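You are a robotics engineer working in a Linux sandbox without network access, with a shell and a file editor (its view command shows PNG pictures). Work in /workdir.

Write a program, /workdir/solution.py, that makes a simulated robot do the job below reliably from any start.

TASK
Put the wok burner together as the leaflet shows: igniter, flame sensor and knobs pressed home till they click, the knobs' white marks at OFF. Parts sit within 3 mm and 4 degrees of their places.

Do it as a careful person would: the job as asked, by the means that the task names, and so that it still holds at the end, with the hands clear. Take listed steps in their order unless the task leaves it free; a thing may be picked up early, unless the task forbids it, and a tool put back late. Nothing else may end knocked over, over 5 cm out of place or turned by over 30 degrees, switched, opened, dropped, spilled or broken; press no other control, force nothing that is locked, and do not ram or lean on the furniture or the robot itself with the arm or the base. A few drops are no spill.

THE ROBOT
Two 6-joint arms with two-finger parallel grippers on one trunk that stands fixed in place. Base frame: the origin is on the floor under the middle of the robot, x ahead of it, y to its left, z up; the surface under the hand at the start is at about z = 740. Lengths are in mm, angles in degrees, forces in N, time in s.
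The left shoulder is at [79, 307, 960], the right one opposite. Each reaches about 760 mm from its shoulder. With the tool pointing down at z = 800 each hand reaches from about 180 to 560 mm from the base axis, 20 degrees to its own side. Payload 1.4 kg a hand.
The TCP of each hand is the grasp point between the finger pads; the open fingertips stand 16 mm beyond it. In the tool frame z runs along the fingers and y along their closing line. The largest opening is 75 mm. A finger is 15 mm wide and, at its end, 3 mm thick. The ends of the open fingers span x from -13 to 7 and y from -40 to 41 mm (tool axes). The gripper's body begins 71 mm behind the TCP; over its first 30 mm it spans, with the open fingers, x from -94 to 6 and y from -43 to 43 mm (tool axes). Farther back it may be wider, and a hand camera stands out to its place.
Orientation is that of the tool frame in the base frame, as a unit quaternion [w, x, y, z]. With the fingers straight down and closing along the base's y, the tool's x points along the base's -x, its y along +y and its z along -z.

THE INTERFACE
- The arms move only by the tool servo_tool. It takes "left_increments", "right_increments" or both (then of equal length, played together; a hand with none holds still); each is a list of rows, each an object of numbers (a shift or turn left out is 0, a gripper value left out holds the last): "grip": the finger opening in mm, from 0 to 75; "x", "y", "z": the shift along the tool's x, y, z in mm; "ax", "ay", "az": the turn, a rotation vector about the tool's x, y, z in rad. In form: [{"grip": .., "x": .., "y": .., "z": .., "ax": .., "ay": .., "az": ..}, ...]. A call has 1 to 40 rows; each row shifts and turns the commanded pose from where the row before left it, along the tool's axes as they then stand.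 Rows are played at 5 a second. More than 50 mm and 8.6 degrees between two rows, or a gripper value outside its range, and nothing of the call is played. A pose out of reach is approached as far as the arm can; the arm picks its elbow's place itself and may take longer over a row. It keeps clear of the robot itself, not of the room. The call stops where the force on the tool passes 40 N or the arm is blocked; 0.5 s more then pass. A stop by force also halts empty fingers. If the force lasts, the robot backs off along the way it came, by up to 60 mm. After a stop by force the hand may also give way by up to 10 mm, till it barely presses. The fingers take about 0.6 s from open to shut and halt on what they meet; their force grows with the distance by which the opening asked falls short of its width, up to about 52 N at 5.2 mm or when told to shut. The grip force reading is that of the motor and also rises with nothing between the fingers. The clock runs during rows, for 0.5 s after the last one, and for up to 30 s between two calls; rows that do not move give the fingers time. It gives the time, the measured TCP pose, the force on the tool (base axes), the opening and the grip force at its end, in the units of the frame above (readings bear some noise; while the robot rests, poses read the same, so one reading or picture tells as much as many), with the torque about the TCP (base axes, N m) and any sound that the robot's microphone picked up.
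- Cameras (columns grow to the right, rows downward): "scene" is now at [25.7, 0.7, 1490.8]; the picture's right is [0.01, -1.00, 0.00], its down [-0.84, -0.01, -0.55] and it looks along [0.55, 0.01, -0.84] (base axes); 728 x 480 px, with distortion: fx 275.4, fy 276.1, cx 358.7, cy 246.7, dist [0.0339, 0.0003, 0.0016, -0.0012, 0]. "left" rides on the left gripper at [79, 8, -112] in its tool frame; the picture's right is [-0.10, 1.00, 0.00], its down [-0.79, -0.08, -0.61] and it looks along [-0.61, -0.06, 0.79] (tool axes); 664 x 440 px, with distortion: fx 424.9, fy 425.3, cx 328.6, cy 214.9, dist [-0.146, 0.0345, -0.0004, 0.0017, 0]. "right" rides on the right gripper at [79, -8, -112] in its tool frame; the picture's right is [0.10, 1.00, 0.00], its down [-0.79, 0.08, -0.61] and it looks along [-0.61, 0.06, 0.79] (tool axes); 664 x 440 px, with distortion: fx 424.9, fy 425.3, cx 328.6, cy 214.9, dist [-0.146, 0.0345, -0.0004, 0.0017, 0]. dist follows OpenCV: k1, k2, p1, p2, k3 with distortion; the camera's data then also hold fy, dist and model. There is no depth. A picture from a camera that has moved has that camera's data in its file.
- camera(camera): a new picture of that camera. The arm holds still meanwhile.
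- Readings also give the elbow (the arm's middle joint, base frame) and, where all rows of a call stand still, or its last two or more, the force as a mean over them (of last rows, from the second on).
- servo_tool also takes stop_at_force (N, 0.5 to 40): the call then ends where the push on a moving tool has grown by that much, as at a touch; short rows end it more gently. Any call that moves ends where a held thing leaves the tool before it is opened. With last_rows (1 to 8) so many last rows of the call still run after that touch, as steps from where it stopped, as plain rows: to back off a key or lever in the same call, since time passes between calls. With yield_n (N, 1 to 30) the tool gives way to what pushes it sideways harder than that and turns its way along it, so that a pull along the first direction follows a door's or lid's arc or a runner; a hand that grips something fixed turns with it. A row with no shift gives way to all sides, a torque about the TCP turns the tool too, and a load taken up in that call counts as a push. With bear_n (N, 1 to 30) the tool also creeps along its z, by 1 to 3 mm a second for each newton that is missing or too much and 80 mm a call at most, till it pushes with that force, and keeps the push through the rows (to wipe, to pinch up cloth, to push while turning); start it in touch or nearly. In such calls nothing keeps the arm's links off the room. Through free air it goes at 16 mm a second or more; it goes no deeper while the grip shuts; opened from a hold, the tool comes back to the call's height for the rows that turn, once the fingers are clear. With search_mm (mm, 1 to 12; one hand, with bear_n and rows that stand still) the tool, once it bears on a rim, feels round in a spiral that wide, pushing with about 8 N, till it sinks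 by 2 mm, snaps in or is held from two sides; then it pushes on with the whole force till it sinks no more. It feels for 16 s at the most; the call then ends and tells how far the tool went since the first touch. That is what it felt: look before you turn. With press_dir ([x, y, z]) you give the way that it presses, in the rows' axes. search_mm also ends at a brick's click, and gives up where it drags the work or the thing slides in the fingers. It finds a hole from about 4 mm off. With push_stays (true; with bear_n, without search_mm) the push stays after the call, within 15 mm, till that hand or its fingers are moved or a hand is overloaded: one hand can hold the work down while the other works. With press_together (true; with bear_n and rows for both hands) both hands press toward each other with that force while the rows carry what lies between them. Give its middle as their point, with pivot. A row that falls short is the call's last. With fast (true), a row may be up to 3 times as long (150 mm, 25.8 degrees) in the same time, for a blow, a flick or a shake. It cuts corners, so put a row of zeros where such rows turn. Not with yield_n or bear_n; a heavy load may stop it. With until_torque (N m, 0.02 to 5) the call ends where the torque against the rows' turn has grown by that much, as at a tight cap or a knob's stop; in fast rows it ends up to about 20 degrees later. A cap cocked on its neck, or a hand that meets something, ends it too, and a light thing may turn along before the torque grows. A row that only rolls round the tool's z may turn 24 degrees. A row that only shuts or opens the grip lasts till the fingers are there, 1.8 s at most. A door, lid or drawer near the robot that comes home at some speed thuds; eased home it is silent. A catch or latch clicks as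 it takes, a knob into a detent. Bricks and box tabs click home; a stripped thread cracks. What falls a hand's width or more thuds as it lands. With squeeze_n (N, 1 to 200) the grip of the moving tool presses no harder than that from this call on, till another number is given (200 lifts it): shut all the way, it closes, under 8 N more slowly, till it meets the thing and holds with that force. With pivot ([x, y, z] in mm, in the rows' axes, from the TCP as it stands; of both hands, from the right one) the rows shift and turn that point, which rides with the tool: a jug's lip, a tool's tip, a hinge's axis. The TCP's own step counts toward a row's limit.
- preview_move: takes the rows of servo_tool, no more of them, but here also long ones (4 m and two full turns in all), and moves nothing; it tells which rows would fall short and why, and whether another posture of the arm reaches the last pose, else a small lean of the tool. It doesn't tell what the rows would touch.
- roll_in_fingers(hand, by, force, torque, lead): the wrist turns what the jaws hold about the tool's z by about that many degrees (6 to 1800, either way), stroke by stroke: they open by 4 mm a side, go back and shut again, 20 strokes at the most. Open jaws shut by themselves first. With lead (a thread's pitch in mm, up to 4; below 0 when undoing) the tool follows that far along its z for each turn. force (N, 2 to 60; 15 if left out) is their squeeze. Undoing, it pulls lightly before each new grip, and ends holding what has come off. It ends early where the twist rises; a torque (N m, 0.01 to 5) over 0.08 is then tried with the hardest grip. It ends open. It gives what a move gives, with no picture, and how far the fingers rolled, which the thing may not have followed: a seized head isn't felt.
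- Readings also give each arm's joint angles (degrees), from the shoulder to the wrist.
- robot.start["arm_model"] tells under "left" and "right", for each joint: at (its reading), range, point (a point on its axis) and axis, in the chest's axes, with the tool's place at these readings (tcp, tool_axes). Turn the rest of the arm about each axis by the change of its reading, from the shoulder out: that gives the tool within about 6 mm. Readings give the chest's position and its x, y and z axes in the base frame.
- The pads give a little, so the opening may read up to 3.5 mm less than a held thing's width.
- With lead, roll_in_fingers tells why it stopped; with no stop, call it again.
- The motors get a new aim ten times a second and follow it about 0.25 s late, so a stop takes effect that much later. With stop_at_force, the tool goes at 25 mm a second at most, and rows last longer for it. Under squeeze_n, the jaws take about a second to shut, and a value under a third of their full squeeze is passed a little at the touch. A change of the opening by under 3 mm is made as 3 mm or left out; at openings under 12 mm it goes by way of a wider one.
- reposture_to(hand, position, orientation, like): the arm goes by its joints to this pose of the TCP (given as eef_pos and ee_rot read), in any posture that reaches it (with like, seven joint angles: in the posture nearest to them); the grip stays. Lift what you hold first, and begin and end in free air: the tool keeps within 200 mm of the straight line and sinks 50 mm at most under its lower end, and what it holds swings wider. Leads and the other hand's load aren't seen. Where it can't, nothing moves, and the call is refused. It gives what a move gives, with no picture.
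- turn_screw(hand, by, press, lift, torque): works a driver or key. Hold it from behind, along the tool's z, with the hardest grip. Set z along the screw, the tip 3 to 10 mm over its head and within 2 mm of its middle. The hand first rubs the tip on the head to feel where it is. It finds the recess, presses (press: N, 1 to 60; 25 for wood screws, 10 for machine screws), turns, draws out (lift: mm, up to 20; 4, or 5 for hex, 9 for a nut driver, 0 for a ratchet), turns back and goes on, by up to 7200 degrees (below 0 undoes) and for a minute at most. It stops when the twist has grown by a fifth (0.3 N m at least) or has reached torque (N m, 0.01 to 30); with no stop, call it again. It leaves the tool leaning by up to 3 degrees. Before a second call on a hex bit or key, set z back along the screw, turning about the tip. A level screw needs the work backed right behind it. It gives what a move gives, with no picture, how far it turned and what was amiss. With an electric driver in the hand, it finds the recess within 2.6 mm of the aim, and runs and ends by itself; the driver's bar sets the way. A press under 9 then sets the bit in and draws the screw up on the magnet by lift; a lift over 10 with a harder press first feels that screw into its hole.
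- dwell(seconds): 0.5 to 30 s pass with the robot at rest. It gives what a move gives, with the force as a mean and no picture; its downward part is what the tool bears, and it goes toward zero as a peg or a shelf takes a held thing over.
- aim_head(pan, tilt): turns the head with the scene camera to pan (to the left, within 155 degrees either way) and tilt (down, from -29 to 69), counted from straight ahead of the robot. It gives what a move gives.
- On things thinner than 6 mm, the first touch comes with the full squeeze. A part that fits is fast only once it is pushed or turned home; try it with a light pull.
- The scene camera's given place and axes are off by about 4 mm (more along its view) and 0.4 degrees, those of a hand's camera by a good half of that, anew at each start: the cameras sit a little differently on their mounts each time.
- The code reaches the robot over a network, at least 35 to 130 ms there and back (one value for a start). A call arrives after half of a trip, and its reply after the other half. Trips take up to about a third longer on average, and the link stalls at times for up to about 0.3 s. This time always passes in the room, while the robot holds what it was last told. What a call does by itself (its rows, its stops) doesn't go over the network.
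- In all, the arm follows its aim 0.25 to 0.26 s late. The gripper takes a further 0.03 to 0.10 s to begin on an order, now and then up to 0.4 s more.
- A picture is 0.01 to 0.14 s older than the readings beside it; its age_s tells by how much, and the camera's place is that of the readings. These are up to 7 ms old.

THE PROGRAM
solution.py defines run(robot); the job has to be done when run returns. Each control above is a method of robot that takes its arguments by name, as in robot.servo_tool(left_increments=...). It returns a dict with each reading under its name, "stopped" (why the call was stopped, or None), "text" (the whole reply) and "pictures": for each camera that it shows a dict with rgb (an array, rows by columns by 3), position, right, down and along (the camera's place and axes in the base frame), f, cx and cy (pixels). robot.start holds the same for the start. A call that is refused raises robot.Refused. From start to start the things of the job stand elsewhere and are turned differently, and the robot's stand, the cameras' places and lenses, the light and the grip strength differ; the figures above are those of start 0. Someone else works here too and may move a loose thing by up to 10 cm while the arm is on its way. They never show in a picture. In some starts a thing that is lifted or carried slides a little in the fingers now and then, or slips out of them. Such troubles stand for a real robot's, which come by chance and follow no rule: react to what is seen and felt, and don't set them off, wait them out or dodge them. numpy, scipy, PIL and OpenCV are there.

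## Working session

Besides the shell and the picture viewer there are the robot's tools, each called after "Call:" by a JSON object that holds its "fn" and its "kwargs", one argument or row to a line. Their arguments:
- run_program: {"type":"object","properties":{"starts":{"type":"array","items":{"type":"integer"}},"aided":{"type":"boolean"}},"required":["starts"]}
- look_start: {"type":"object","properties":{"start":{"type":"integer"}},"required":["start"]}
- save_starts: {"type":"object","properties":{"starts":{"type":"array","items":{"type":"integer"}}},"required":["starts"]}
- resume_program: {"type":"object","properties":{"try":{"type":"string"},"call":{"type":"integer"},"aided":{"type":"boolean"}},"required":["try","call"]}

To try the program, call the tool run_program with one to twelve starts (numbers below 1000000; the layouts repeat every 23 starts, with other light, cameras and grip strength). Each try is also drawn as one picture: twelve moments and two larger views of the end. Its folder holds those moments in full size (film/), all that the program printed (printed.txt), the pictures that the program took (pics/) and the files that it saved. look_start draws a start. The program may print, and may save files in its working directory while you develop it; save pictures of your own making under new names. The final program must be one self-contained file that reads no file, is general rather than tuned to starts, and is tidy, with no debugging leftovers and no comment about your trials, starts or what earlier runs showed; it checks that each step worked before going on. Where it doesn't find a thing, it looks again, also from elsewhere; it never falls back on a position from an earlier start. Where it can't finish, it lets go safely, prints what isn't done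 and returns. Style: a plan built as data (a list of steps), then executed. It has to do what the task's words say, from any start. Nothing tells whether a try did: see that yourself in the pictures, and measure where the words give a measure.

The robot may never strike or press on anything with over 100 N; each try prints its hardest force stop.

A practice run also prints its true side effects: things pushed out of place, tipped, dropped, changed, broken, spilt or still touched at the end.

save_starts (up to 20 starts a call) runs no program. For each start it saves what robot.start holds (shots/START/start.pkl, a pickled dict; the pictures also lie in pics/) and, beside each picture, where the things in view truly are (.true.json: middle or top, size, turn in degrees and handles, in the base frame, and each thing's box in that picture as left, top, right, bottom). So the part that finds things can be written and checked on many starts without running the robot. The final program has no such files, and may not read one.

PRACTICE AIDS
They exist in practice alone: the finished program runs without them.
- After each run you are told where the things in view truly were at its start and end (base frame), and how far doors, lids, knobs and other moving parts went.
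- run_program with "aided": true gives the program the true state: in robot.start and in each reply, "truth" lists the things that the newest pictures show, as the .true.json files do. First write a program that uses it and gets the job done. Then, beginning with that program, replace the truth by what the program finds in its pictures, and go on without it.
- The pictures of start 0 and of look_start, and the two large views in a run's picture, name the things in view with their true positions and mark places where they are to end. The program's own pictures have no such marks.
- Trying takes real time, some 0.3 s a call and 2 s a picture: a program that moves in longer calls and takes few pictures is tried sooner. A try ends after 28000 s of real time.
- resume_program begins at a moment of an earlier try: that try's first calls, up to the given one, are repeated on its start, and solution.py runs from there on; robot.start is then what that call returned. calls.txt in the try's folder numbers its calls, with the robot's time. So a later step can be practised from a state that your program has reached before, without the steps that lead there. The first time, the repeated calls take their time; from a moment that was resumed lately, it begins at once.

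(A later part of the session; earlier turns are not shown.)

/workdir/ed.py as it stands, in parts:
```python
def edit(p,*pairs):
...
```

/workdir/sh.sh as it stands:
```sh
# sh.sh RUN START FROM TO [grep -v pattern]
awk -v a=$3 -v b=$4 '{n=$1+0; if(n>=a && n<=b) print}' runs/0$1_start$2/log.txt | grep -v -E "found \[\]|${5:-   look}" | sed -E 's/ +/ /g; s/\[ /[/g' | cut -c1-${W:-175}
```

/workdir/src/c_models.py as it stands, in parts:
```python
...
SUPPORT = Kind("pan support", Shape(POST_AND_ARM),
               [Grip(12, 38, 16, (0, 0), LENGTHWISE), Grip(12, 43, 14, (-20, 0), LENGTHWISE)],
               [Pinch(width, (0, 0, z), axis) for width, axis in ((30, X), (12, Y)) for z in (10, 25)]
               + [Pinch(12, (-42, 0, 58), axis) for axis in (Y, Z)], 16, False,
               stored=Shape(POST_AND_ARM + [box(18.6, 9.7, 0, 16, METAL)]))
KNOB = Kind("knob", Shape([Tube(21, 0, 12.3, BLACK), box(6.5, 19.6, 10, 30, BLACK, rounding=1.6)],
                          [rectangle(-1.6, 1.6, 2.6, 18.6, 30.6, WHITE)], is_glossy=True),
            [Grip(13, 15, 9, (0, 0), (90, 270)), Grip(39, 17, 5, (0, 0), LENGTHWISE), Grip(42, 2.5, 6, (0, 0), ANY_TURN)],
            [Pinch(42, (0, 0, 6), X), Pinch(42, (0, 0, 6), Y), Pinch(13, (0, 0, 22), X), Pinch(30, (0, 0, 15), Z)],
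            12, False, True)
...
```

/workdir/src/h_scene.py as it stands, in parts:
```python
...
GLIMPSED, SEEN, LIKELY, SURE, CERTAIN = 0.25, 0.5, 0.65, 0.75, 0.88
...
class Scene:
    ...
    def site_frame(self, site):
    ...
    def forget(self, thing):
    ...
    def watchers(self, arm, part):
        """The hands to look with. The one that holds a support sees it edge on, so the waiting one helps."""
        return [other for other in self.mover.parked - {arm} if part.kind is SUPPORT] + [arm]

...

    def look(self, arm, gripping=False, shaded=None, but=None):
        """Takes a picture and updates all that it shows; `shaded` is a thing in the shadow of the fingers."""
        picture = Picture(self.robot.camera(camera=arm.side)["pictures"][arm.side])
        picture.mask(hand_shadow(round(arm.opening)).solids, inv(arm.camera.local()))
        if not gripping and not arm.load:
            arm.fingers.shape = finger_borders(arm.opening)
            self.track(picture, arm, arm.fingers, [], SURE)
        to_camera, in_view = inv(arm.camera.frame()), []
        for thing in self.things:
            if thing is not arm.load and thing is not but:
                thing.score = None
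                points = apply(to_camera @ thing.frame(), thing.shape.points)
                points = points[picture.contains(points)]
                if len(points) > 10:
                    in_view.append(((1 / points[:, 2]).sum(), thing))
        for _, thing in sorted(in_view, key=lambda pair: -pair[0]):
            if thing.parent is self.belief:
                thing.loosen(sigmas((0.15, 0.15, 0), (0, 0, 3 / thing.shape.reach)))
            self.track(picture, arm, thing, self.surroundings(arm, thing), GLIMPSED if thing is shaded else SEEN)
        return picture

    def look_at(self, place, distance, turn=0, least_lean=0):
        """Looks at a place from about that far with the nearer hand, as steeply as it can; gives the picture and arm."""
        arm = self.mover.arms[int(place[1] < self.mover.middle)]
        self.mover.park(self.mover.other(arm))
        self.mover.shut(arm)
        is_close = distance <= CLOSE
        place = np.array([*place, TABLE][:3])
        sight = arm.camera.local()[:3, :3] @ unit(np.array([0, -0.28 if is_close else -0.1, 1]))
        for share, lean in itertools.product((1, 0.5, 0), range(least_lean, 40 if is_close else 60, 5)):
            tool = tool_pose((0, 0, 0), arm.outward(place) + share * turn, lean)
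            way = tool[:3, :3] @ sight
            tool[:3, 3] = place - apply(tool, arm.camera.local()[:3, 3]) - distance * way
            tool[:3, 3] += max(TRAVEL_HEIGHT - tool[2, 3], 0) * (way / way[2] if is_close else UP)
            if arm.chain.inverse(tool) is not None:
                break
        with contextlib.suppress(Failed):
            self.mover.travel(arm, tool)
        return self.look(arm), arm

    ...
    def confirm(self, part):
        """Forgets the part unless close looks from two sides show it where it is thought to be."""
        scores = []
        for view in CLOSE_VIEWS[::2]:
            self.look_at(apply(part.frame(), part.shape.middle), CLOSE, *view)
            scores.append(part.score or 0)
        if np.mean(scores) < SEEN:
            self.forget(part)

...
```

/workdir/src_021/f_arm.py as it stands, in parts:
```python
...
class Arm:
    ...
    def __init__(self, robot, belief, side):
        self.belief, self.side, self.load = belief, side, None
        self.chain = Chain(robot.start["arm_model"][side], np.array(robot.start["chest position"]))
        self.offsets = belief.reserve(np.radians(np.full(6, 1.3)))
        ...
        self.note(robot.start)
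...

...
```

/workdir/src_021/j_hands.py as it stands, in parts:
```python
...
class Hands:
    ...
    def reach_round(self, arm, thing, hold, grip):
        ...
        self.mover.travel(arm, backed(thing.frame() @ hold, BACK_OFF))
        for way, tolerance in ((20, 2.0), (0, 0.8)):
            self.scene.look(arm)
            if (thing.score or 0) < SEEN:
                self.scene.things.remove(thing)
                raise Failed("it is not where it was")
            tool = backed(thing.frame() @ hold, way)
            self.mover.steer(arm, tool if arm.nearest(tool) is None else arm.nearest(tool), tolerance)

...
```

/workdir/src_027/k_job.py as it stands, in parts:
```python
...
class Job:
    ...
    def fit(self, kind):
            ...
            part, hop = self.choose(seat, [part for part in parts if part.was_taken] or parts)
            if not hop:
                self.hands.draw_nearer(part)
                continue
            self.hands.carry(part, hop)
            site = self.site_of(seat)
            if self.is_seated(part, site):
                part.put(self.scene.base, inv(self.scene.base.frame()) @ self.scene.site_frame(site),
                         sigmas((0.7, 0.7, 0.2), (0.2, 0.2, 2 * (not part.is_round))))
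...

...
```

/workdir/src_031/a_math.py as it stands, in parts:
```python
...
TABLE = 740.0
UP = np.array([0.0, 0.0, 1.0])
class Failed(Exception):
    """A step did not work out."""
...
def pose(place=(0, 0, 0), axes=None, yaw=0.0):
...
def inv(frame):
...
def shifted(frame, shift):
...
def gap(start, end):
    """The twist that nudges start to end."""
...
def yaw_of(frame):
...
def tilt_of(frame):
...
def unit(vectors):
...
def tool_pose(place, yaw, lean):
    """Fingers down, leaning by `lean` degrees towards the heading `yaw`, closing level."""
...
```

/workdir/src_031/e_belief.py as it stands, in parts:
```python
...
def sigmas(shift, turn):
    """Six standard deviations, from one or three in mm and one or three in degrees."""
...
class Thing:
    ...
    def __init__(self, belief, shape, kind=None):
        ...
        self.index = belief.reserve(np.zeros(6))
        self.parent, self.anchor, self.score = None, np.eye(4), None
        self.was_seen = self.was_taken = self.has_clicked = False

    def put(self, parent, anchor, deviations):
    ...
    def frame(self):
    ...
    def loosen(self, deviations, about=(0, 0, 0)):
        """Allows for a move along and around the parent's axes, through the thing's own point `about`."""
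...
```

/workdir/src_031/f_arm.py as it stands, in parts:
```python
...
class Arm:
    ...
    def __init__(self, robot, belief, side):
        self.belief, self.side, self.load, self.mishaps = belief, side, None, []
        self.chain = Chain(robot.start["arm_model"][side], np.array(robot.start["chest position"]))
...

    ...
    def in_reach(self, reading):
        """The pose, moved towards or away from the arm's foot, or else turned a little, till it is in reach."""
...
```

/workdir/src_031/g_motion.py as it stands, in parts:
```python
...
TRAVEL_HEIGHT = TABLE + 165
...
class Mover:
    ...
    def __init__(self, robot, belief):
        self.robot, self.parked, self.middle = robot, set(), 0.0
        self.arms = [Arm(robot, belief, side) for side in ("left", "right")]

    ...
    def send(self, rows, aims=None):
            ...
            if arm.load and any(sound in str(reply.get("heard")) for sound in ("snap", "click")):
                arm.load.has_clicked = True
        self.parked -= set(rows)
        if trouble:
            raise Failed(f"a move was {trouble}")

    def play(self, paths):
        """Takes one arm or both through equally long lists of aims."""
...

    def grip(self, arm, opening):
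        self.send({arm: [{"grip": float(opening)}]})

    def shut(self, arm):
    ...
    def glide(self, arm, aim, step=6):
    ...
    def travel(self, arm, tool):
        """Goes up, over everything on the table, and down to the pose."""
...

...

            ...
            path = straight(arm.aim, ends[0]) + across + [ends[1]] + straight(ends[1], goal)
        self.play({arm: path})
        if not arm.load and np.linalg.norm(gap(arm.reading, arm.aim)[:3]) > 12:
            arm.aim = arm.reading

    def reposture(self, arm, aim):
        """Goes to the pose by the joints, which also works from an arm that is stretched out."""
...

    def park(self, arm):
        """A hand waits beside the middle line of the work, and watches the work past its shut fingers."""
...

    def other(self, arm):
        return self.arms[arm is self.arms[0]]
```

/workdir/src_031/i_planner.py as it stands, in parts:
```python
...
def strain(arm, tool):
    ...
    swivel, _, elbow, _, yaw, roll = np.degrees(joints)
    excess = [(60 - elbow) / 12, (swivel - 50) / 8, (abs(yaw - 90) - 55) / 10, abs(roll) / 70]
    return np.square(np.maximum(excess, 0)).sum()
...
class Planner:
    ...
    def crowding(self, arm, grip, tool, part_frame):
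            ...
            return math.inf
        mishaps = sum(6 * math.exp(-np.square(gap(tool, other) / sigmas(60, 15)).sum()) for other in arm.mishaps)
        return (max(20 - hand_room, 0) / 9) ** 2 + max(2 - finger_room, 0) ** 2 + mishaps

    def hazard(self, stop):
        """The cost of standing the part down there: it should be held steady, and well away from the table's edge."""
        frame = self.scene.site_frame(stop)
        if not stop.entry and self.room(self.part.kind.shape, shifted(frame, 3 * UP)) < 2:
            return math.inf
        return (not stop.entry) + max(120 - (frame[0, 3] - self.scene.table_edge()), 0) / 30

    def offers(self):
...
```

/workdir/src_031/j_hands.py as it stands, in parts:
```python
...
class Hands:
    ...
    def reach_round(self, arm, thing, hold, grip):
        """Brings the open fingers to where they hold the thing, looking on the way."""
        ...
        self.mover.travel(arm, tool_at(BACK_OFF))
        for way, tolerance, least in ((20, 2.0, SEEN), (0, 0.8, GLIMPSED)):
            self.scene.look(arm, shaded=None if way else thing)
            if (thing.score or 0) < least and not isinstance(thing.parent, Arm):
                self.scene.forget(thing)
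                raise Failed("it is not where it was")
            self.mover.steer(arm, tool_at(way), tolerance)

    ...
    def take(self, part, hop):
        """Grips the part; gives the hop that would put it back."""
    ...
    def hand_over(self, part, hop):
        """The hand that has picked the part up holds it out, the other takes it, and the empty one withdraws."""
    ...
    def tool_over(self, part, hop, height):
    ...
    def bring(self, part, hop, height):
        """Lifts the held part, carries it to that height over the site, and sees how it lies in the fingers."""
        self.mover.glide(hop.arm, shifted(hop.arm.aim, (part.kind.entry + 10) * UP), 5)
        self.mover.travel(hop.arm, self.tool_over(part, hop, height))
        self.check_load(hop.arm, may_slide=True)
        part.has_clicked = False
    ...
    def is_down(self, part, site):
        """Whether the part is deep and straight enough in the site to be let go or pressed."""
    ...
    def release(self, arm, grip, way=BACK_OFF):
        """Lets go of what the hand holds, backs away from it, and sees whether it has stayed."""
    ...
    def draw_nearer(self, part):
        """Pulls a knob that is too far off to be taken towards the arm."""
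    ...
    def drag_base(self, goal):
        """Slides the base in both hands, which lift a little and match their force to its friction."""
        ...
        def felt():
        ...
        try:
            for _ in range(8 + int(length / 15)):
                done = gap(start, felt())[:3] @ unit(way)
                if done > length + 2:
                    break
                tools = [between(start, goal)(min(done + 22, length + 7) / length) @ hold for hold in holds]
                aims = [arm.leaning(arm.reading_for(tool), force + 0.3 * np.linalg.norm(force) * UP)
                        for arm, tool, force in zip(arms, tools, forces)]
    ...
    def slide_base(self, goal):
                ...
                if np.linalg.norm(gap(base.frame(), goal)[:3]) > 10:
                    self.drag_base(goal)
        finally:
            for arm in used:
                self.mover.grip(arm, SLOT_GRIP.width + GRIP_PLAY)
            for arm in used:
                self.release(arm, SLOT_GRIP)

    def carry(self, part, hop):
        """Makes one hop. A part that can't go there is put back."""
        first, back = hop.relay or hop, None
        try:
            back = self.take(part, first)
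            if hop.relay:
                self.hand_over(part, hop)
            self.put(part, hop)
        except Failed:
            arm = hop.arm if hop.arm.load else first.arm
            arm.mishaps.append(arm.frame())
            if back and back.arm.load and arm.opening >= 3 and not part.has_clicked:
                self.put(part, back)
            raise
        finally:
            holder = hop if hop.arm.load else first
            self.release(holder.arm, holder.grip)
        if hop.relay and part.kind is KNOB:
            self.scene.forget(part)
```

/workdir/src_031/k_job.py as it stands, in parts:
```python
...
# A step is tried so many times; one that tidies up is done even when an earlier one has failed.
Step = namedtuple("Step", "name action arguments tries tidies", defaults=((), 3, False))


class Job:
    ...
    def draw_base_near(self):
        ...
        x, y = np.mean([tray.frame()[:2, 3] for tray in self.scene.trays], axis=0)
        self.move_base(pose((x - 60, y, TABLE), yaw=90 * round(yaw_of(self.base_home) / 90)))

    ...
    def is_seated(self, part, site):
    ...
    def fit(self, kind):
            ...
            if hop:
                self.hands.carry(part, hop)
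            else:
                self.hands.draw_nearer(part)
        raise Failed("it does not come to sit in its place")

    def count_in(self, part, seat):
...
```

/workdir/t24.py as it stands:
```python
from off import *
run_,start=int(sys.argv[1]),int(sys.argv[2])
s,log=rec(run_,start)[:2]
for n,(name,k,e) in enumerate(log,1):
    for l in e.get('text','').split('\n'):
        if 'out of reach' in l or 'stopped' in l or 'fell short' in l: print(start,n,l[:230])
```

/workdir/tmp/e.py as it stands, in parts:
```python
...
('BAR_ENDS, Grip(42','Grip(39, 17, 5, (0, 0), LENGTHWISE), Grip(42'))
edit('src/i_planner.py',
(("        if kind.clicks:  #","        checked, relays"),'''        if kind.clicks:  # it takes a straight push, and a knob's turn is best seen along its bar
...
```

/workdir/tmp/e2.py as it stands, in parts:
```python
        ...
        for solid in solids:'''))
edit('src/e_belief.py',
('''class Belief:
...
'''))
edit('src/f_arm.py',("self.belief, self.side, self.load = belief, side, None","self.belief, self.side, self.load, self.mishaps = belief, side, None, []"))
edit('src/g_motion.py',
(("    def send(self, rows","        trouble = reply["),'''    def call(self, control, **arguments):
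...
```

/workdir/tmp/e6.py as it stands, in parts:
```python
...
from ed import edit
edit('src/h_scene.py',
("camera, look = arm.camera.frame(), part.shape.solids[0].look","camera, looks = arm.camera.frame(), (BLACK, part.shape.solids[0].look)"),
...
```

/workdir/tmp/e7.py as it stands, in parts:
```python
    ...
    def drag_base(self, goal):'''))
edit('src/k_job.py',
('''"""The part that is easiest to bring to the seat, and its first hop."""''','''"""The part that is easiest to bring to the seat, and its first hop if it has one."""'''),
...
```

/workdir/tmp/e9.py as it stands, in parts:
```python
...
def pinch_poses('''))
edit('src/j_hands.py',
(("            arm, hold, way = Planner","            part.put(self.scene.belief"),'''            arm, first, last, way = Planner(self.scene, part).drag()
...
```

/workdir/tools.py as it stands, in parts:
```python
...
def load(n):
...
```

View /workdir/tmp/a.png

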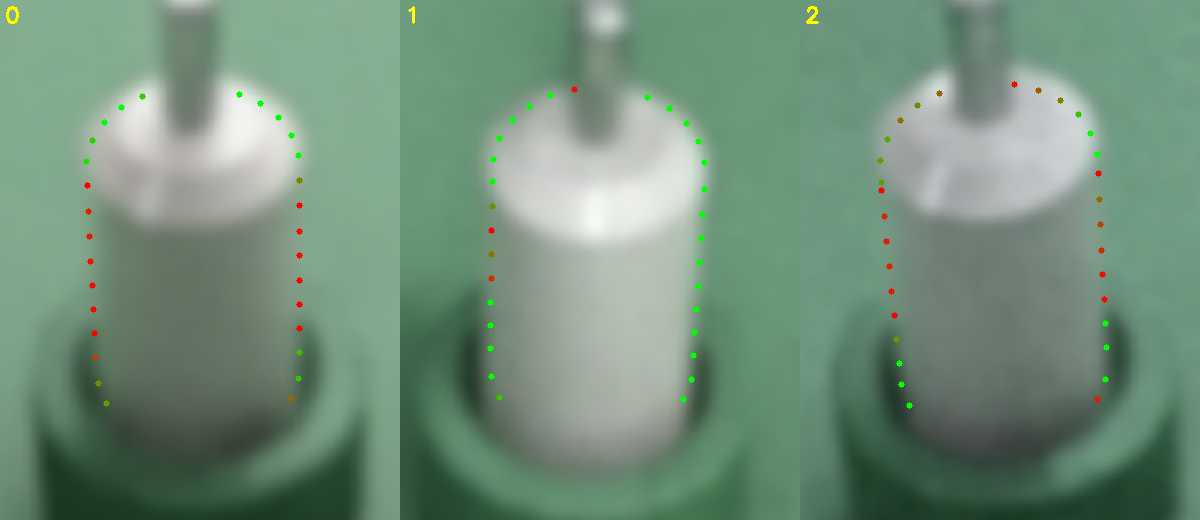

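```bash
cd /workdir && W=150; export W; echo 101; bash sh.sh 32 101 535 600 '   look|sink|held' | grep -v "steer err \[-\?0" | head -24; python calls.py 32 101 556 560 | cut -c1-130; echo 107; bash sh.sh 32 107 545 600 '   look|sink|held' | head -22;python calls.py 32 107 570 576 | cut -c1-130
```

```text
101
537 932 load [30.4 0.5 54.5] open 11.9 sc 0.78 off [0.5 0.2 0.5] tilt 1.0 yaw 0.7 wt 1 TRUE [402 -1 843] y-139 t1
537 932 put -> None [0.5 0.2 0.5] tilt 1.0 yaw 0.7
542 938 released [-0. 0.9 -1.3] tilt 2.0 yaw -0.1 TRUE [402 -2 843] y-139 t0
542 938 TAKE knoob [628. -144. 744.] right w 42 lean 30 last [-55. -110. 74.] cost 16
546 963 steer err [1.4 1.3 1.6 0.2 -0.5 -0.1] lag [1.1 1.3 -4.9]
561 983 load [4.9 0.5 19.7] open 40.7 sc 0.19 off [2.6 -3. 64. ] tilt 0.4 yaw -0.4 wt 0 TRUE [620 -164 822] y-42 t0
564 988 load [4.9 0.5 19.7] open 40.7 sc 0.89 off [-0.4 0.7 20.9] tilt 0.1 yaw -0.0 wt 0 TRUE [620 -159 780] y-42 t0
569 993 load [4.9 0.5 19.8] open 40.7 sc 0.74 off [0.4 0.4 -0.4] tilt 0.3 yaw 0.3 wt 0 TRUE [620 -159 759] y-42 t0
569 993 put -> None [0.4 0.4 -0.4] tilt 0.3 yaw 0.3
574 999 released [-0.2 0. 0.1] tilt 0.2 yaw 0.0 TRUE [620 -160 759] y-42 t0
574 999 !! Trying to fit the knob: a move was cut short.
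576 1006 TAKE knoob [627. -143. 744.] right w 42 lean 30 last [-55. -110. 74.] cost 17
588 1037 load [4.7 0.5 17.8] open 39.6 sc 0.15 off [3.5 -3.6 57.3] tilt 0.6 yaw 0.1 wt 0 TRUE [321 113 886] y-93 t0
591 1042 load [4.8 0.5 17.9] open 39.6 sc 0.88 off [0.5 -0.9 18.7] tilt 0.2 yaw 0.6 wt 0 TRUE [324 115 848] y-92 t0
598 1050 load [4.7 0.4 17.9] open 39.6 sc 0.87 off [-0.2 0.4 2.3] tilt 0.2 yaw -0.2 wt 0 TRUE [325 116 832] y-93 t1
599 1052 press r lag [-12.7 -12.4 -31.3] F [0.6 2.1 9.5] off [-0.3 0.1 -0.2] tilt 1.5 yaw -0.0 TRUE [325 116 830] y-93 t2
600 1054 HEARD snap
600 1054 press r lag [-21.4 -21. -49.3] F [1.6 -0.5 14.3] off [0.1 -0.3 -2.3] tilt 1.3 yaw 0.1 TRUE [325 116 829] y-93 t1
556 cam right
557 r 7 rows [-11.    0.6 -19.1] [617.8, -163.3, 775.9] F [2.3, 1.1, -1.3] o 40.7 [ 11.  70.  44.  45.  71. -34.]  
558 r 31 rows [  71.7  356.3 -134.6] [564.6, -106.9, 927.0] F [-3.4, -1.5, 0.9] o 40.7 [ 19.  65.  18.  77.  78. -20.]  
559 r 7 rows [  1.6   5.7 -24.4] [551.9, -113.4, 943.5] F [1.5, 1.1, -0.4] o 40.7 [ 18.  57.  29.  74.  78. -20.]  
560 r 14 rows [ 49.5 -91.2 111.3] [619.5, -166.9, 824.5] F [3.0, 0.9, 0.3] o 40.7 [ 10.  66.  39.  52.  71. -34.]  
107
548 974 steer err [0.5 -0.8 1.2 -0.1 -0.2 -0.3] lag [-0.1 -3.2 -2. ]
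559 983 steer err [0.8 -0.7 0.5 0. -0.2 -0.2] lag [0.3 0.2 2.3]
564 994 load [14.4 0.3 28.2] open 12.9 sc 0.47 off [-1.1 -0.1 63.6] tilt 0.4 yaw -0.2 wt 1 TRUE [326 -49 892] y-89 t1
565 998 steer err [-0.3 -0.4 -1.1 0.1 0.1 -0.1] lag [-0.5 -1.8 -2.3]
566 998 load [14.1 0.2 28.4] open 12.9 sc 0.87 off [0.1 0.2 21. ] tilt 0.6 yaw 0.2 wt 0 TRUE [326 -50 850] y-89 t0
569 1002 steer err [-0.2 0.4 1.1 -0.2 -0.1 0.1] lag [-0.3 -0.9 0. ]
571 1004 load [14.2 0.4 28.4] open 12.9 sc 0.92 off [-0.1 0.9 1.4] tilt 0.8 yaw 0.1 wt 1 TRUE [327 -51 830] y-89 t1
572 1007 press r lag [-21.4 -21.1 -29.3] F [-1.1 -1.7 8.6] off [-1.1 -0.8 -0.2] tilt 0.2 yaw 0.6 TRUE [327 -50 830] y-89 t0
576 1018 load [14.4 0.6 28.3] open 12.9 sc 0.45 off [13.2 -22.2 25.7] tilt 7.9 yaw 1.1 wt 8 TRUE [680 -319 782] y-87 t8
582 1026 released [32. -27.6 0. ] tilt 7.2 yaw 4.6 TRUE [675 -339 755] y-75 t0
584 1034 TAKE knoob [668. -347. 739.] right w 13 lean 45 stop [108. 30. 70.] cost 18
589 1052 steer err [0.2 0.6 3.4 0. -0.2 0.2] lag [2.2 2.3 4.9]
594 1057 steer err [-0. 0.3 1.3 -0. -0.1 -0.1] lag [1.1 0.3 2.3]
599 1066 load [16.4 0.6 23.8] open 12.9 sc 0.31 off [3.3 -4.6 56.5] tilt 0.9 yaw -0.1 wt 1 TRUE [468 -107 881] y-30 t1
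600 1070 steer err [1. 0.3 0.3 -0.1 -0.4 -0.1] lag [1. 2.5 0.4]
570 r 9 rows [10.9 -0.  11.5] [321.1, -42.1, 855.8] F [-1.5, -0.5, 1.1] o 12.9 [ 54.  11. 128.  12. 122.  47.]  
571 cam right
572 r 8 rows [ 35.8 -16.7   6. ] [319.0, -40.7, 854.1] F [-1.1, -1.7, 8.6] o 12.9 [ 55.  12. 128.  12. 123.  46.]  
573 r 6 rows [ 25.1 -13.4   4.5] [319.0, -40.7, 854.1] F [-1.4, -1.0, 9.4] o 12.9 [ 55.  12. 128.  12. 123.  46.]  
574 r 7 rows [-14.9   0.2 -16.2] [319.0, -41.2, 858.1] F [3.0, 2.0, -2.3] o 12.9 [ 55.  11. 126.  15. 122.  46.]  
575 r 35 rows [-274.3 -257.   261.7] [678.3, -313.9, 804.8] F [3.1, 0.0, -0.3] o 12.9 [ 0. 68. 44. 32. 94. -5.]  
576 cam right
```

```bash
cd /workdir && W=150; export W; echo 108; bash sh.sh 32 108 490 600 '   look|sink|held' | grep -v "steer err \[-\?0" | head -32; python calls.py 32 108 519 523 | cut -c1-130;python calls.py 32 108 558 568 | cut -c1-130; echo 105;  bash sh.sh 32 105 478 510 'sink|held' | head -22
```

```text
108
503 934 load [3.9 0.3 20.5] open 40.8 sc 0.27 off [1.5 -3.2 60.4] tilt 0.8 yaw 0.0 wt 1 TRUE [319 108 889] y-92 t1
507 939 load [4. 0.2 20.4] open 40.8 sc 0.84 off [1.8 -1.6 17. ] tilt 0.5 yaw 0.1 wt 1 TRUE [321 107 846] y-91 t1
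519 951 load [4. 0.2 20.4] open 40.8 sc 0.93 off [-0.1 0. 1.2] tilt 0.3 yaw 0.2 wt 0 TRUE [322 109 830] y-91 t0
520 953 press r lag [-13.4 -16.5 -31.4] F [1.1 1.6 8.9] off [0.6 -0.3 -0.2] tilt 0.3 yaw -0.4 TRUE [322 109 830] y-92 t0
521 955 press r lag [-24.3 -28.8 -50.7] F [0.8 2.9 13.9] off [0.5 -0.7 -1.2] tilt 0.2 yaw -0.0 TRUE [323 110 830] y-92 t0
527 961 released [-0.5 -1.4 -0.4] tilt 1.6 yaw 2.6 TRUE [323 109 829] y-92 t0
527 961 !! Trying to fit the knob: a move was cut short.
531 974 found [('knoob', [700.0, -281.0, 740.0], 0.9)]
531 974 TAKE knoob [700. -281. 740.] right w 39 lean 45 stop [108. 30. 70.] cost 24
543 1012 load [18. 0.1 29.2] open 39.0 sc 0.37 off [-1.5 -2.5 53.2] tilt 0.7 yaw -0.7 wt 0 TRUE [460 -59 878] y57 t1
546 1017 load [17.8 0.2 29.6] open 39.0 sc 0.68 off [1. 0.6 7.7] tilt 0.2 yaw -0.3 wt 0 TRUE [458 -56 832] y58 t1
550 1020 load [17.7 0.3 29.9] open 39.0 sc 0.73 off [2.2 -2.8 0.3] tilt 0.5 yaw -0.9 wt 0 TRUE [462 -58 825] y58 t0
550 1020 put -> None [2.2 -2.8 0.3] tilt 0.5 yaw -0.9
555 1026 released [2.7 -4.8 0.2] tilt 1.5 yaw -1.6 TRUE [463 -58 825] y58 t0
555 1026 TAKE knoob [465. -45. 811.] right w 13 lean 5 last [55. -110. 74.] cost 10
573 1082 released [1.9 -4.7 0.4] tilt 0.5 yaw -0.4 TRUE [463 -58 825] y58 t0
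575 1091 TAKE knoob [464. -46. 811.] right w 42 lean 0 last [55. -110. 74.] cost 13
579 1109 steer err [-1.6 -0.7 -0.7 0.2 0. 0.3] lag [-2.3 2.5 -2.2]
591 1132 load [-1.3 0.1 19.1] open 39.8 sc 0.94 off [3.7 1.6 60.9] tilt 0.9 yaw -0.5 wt 1 TRUE [322 -4 890] y-92 t1
594 1136 load [-1.4 0.2 19.1] open 39.8 sc 0.95 off [0.8 -0.2 18.9] tilt 0.4 yaw -0.0 wt 1 TRUE [320 -1 848] y-92 t1
519 cam right
520 r 8 rows [ 25.2 -15.6  24.3] [322.0, 107.3, 836.6] F [1.1, 1.6, 8.9] o 40.8 [ 61.  47.  71.  50. 114.  59.]  
521 r 6 rows [ 17.8 -10.   16.2] [322.2, 107.0, 835.7] F [0.8, 2.9, 13.9] o 40.8 [ 61.  47.  71.  50. 114.  59.]  
522 r 6 rows [17.2 -9.8 16.3] [321.8, 106.5, 834.3] F [-0.6, -0.4, 16.6] o 40.8 [ 61.  47.  71.  50. 114.  59.]  snap
523 r 1 rows [0. 0. 0.] [321.8, 106.5, 834.2] F [-0.5, 0.4, 16.1] o 40.8 [ 61.  47.  71.  50. 114.  59.]  
558 cam right
559 r 12 rows [-24.7  32.   43.9] [434.5, -81.4, 859.1] F [3.5, 1.9, 0.1] o 29.0 [  35.   38.   80.   65.   88. -115.]  
560 r 11 rows [ 3.5 -9.3 -2.7] [441.7, -73.1, 863.5] F [-2.3, -1.3, -0.6] o 29.0 [  35.   40.   76.   66.   88. -115.]  
561 r 8 rows [-15.8  32.5   4.5] [410.3, -94.4, 859.6] F [3.7, 2.8, -0.5] o 29.0 [  35.   33.   90.   61.   88. -115.]  
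562 r 18 rows [ 1.2 -2.9 -1.5] [413.6, -92.2, 862.7] F [-0.5, -0.5, 1.7] o 29.0 [  35.   33.   88.   62.   88. -115.]  
563 r 17 rows [-1.2  2.2  2. ] [411.1, -93.3, 858.8] F [1.1, 1.5, -0.3] o 29.0 [  35.   33.   89.   61.   88. -115.]  
564 r 18 rows [ 4.  -6.8 -2.7] [417.2, -89.1, 861.9] F [0.4, 0.6, 0.0] o 29.0 [  35.   34.   87.   62.   88. -115.]  
565 r 16 rows [-1.8  5.   1.3] [414.1, -92.7, 859.1] F [1.5, 0.8, -0.1] o 29.0 [  35.   34.   88.   62.   88. -115.]  
566 r 17 rows [  6.6 -11.2  -2.7] [424.5, -86.0, 863.9] F [-1.5, -0.5, -0.3] o 29.0 [  35.   35.   84.   63.   88. -115.]  
567 r 14 rows [ 10.4 -16.    1.7] [442.3, -77.4, 862.2] F [-3.0, -2.2, 0.4] o 29.0 [  35.   40.   76.   66.   88. -115.]  
568 r 9 rows [-0.5  0.5  0.9] [441.4, -76.9, 860.7] F [-1.2, -1.7, 0.1] o 29.0 [  35.   40.   77.   66.   88. -115.]  
105
478 796 look r f0.96 tray0.35 base0.82 knoob0.90
478 796 load [1.7 0.3 18.8] open 40.8 sc 0.94 off [-0.3 1. 1.1] tilt 0.3 yaw 0.1 wt 0 TRUE [281 53 830] y-90 t1
479 798 press r lag [-6.9 -14.2 -22.9] F [3. 2.3 6.6] off [-0.3 0.4 0.2] tilt 0.6 yaw 0.0 TRUE [281 54 830] y-90 t0
480 800 press r lag [-13.5 -23.4 -36.7] F [0.1 -0.7 14. ] off [0.1 0. -0.6] tilt 0.7 yaw 0.1 TRUE [281 53 830] y-90 t0
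481 801 HEARD snap
481 801 press r lag [-19.2 -33.8 -49.2] F [0.1 0.3 18.4] off [1.2 0.1 -2.1] tilt 0.7 yaw -0.1 TRUE [280 53 829] y-90 t0
482 803 put -> None [-0.7 0.2 0.3] tilt 0.9 yaw -0.2
487 808 look r f0.84 tray0.68 base0.84 panrt0.93 panrt0.91 knoob0.78 outwn0.88 burdy0.86 outng0.75
487 808 released [-0.3 0.4 0. ] tilt 0.9 yaw -1.8 TRUE [280 53 829] y-90 t0
487 808 TAKE knoob [586. -380. 743.] right w 42 lean 0 last [55. -110. 74.] cost 15
490 824 look r f0.96 tray0.91 knoob0.89
491 828 steer err [-1.4 -0.9 -1. 0. 0.2 -0.3] lag [0.5 -2.6 -6.1]
492 828 look r f0.98 tray0.89 knoob0.86
493 830 steer err [-0.1 0. -0.6 -0.1 0.2 0.4] lag [0.2 -2.5 -6.8]
499 840 look r f0.97 tray0.89 knoob0.88
499 840 released [0. 0. 0.] tilt 0.0 yaw 0.0 TRUE [280 53 829] y-90 t0
499 840 !! Trying to fit the knob: the fingers did not close on it squarely.
501 848 TAKE knoob [585. -379. 743.] right w 39 lean 20 stop [108. 30. 70.] cost 17
504 862 look r f0.94 tray0.90 knoob0.85
505 866 steer err [1. -1.2 -0.3 0.2 -0.2 -0.2] lag [0.6 -0.9 -5.7]
506 866 look r f0.98 tray0.91 knoob0.79
```

```bash
cd /workdir && rm -rf src_032 && cp -r src src_032 && cat > e1.py <<'E'
from ed import edit
edit('src/e_belief.py',
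('''        self.parent, self.anchor, self.score = None, np.eye(4), None
        self.was_seen = self.was_taken = self.has_clicked = False
''','''        self.parent, self.anchor, self.score, self.mishaps = None, np.eye(4), None, []
        self.was_seen = self.was_missed = self.was_taken = self.has_clicked = False
'''))
edit('src/f_arm.py',('self.belief, self.side, self.load, self.mishaps = belief, side, None, []','self.belief, self.side, self.load = belief, side, None'))
edit('src/g_motion.py',
('self.robot, self.parked, self.middle = robot, set(), 0.0','self.robot, self.parked, self.middle = robot, {}, 0.0'),
('''                arm.load.has_clicked = True
        self.parked -= set(rows)
''','''                arm.load.has_clicked = True
            self.parked.pop(arm, None)
'''),
('''    def grip(self, arm, opening):
        self.send({arm: [{"grip": float(opening)}]})
''','''    def catch_up(self, arm):
        """A free hand that stands far from its aim shows that the robot has cut the aims short."""
        if not arm.load and np.linalg.norm(gap(arm.reading, arm.aim)[:3]) > 12:
            arm.aim = arm.reading

    def grip(self, arm, opening):
        self.send({arm: [{"grip": float(opening)}]})
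        if opening:
            self.catch_up(arm)
'''),
('''        self.play({arm: path})
        if not arm.load and np.linalg.norm(gap(arm.reading, arm.aim)[:3]) > 12:
            arm.aim = arm.reading
''','''        self.play({arm: path})
        self.catch_up(arm)
'''),
(('    def park(self, arm):','    def other('),'''    def park(self, arm, *busy):
        """A hand waits beside the work and watches it past its shut fingers; farther out, if the other is busy on its side."""
        foot = arm.chain.points[0]
        side = np.sign(foot[1])
        is_crowded = any(side * (frame[1, 3] - self.middle) > 170 for frame in (self.other(arm).frame(), *busy))
        aside = 550 if is_crowded else 380
        if self.parked.get(arm) != aside:
            tool = arm.in_reach(tool_pose((foot[0] + 230, self.middle + aside * side, TABLE + 260), -34 * side, 32))
            try:
                self.travel(arm, tool)
            except Failed:
                if arm.reading[2, 3] < TRAVEL_HEIGHT + 50:
                    raise
                self.reposture(arm, tool)
            self.shut(arm)
            self.parked[arm] = aside

'''))
edit('src/h_scene.py',
('[other for other in self.mover.parked - {arm} if part.kind is SUPPORT] + [arm]','[other for other in self.mover.parked if other is not arm and part.kind is SUPPORT] + [arm]'),
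('''        """Forgets the part unless close looks from two sides show it where it is thought to be."""
        scores = []
''','''        """Measures the part anew in close looks from two sides, and forgets it unless they show it."""
        scores = []
        part.loosen(sigmas(1.5, (2, 2, 2 * (not part.is_round))), part.shape.middle)
'''))
edit('src/i_planner.py',
('(abs(yaw - 90) - 55) / 10, abs(roll) / 70]','(abs(yaw - 90) - 55) / 10, abs(roll) / 70, (abs(roll) - 100) / 5]'),
('''        mishaps = sum(6 * math.exp(-np.square(gap(tool, other) / sigmas(60, 15)).sum()) for other in arm.mishaps)
''','''        offs = [np.square(gap(tool, other) / sigmas(60, 15)) for its_arm, other in self.part.mishaps if its_arm is arm]
        mishaps = sum(2.5 * math.exp(-off[:3].sum()) + 5 * math.exp(-off.sum()) for off in offs)
'''),
('''        frame = self.scene.site_frame(stop)
        if not stop.entry and''','''        frame = self.scene.site_frame(stop)
        off = inv(frame) @ self.part.frame()
        if np.linalg.norm(off[:3, 3]) < 8 and tilt_of(off) < 10 and (self.part.is_round or abs(yaw_of(off)) < 10):
            return math.inf
        if not stop.entry and'''),
('''"""The cost of standing the part down there: it should be held steady, and well away from the table's edge."""''',
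 '''"""The cost of standing the part down there: somewhere new, held steady, and well away from the table's edge."""'''))
edit('src/j_hands.py',
('''        for way, tolerance, least in ((20, 2.0, SEEN), (0, 0.8, GLIMPSED)):
            self.scene.look(arm, shaded=None if way else thing)
            if (thing.score or 0) < least and not isinstance(thing.parent, Arm):
                self.scene.forget(thing)
                raise Failed("it is not where it was")
''','''        for way, tolerance in ((20, 2.0), (0, 0.8)):
            is_faint = thing.was_missed or not way
            self.scene.look(arm, faint=thing if is_faint else None)
            if (thing.score or 0) < (GLIMPSED if is_faint else SEEN) and not isinstance(thing.parent, Arm):
                thing.was_missed = True
                raise Failed("it does not seem to be where it was")
'''),
('''        self.mover.park(self.mover.other(arm))
        self.reach_round(arm, part, hop.hold, hop.grip)
        part.was_taken''','''        self.mover.park(self.mover.other(arm), part.frame())
        self.reach_round(arm, part, hop.hold, hop.grip)
        part.was_taken'''),
('''        self.mover.glide(hop.arm, shifted(hop.arm.aim, (part.kind.entry + 10) * UP), 5)
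        self.mover.travel(hop.arm, self.tool_over(part, hop, height))
''','''        other, tool = self.mover.other(hop.arm), self.tool_over(part, hop, height)
        self.mover.glide(hop.arm, shifted(hop.arm.aim, (part.kind.entry + 10) * UP), 5)
        self.mover.park(other, tool)
        self.mover.travel(hop.arm, tool)
        self.mover.park(other)
'''),
('''            self.mover.park(self.mover.other(arm))
            try:
                self.reach_round''','''            self.mover.park(self.mover.other(arm), part.frame())
            try:
                self.reach_round'''),
('''        try:
            for _ in range(8 + int(length / 15)):
                done = gap(start, felt())[:3] @ unit(way)
                if done > length + 2:
                    break
''','''        try:
            progress = [0.0] * 3
            for _ in range(8 + int(length / 15)):
                done = gap(start, felt())[:3] @ unit(way)
                if done > length + 2 or 20 < done < progress[-3] + 3:
                    break
                progress.append(done)
'''),
('''                    self.drag_base(goal)
        finally:
''','''                    self.drag_base(goal)
        except Failed:
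            if (base.score or 0) < SEEN:
                self.scene.forget(base)
            raise
        finally:
'''),
(('    def carry(self, part, hop):','        if hop.relay and part.kind is KNOB'),'''    def carry(self, part, hop):
        """Makes one hop. A part that can't go there is put back, and one that can't be taken is looked for anew."""
        first, back = hop.relay or hop, None
        arm, tool = first.arm, part.frame() @ first.hold
        try:
            back = self.take(part, first)
            if hop.relay:
                self.hand_over(part, hop)
            arm, tool = hop.arm, self.scene.site_frame(hop.site) @ hop.spin @ hop.hold
            self.put(part, hop)
        except Failed:
            part.mishaps.append((arm, tool))
            if back and back.arm.load and back.arm.opening >= 3 and not (part.has_clicked or self.is_down(part, hop.site)):
                self.put(part, back)
            raise
        finally:
            holder = hop if hop.arm.load else first
            self.release(holder.arm, holder.grip)
            if not part.was_taken:
                self.scene.forget(part)
            elif not back:
                self.scene.confirm(part)
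'''))
edit('src/h_scene.py',('''shaded=None, but=None):
        """Takes a picture and updates all that it shows; `shaded` is a thing in the shadow of the fingers."""''','''faint=None, but=None):
        """Takes a picture and updates all that it shows; `faint` is a thing that is expected to show poorly."""'''),
('GLIMPSED if thing is shaded else SEEN','GLIMPSED if thing is faint else SEEN'))
edit('src/k_job.py',
('pose((x - 60, y, TABLE)','pose((max(x - 60, WORKING_DISTANCE), y, TABLE)'),
('''defaults=((), 3, False))
''','''defaults=((), 3, False))
WORKING_DISTANCE = 430
'''),
('''            if hop:
                self.hands.carry(part, hop)
            else:
                self.hands.draw_nearer(part)
''','''            if not hop:
                self.hands.draw_nearer(part)
                continue
            self.hands.carry(part, hop)
            if hop.is_last and part in self.scene.things and not self.is_seated(part, site):
                self.scene.confirm(part)
'''))
E
python e1.py && bash mk.sh; grep -n "mishaps\|parked" src/*.py dev.py | cut -c1-140
```

```text
src/e_belief.py:68:        self.parent, self.anchor, self.score, self.mishaps = None, np.eye(4), None, []
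src/g_motion.py:29:        self.robot, self.parked, self.middle = robot, {}, 0.0
src/g_motion.py:48:            self.parked.pop(arm, None)
src/g_motion.py:131:        if self.parked.get(arm) != aside:
src/g_motion.py:140:            self.parked[arm] = aside
src/h_scene.py:62:        return [other for other in self.mover.parked if other is not arm and part.kind is SUPPORT] + [arm]
src/i_planner.py:65:        offs = [np.square(gap(tool, other) / sigmas(60, 15)) for its_arm, other in self.part.mishaps if its_arm is arm]
src/i_planner.py:66:        mishaps = sum(2.5 * math.exp(-off[:3].sum()) + 5 * math.exp(-off.sum()) for off in offs)
src/i_planner.py:67:        return (max(20 - hand_room, 0) / 9) ** 2 + max(2 - finger_room, 0) ** 2 + mishaps
src/j_hands.py:281:            part.mishaps.append((arm, tool))
```

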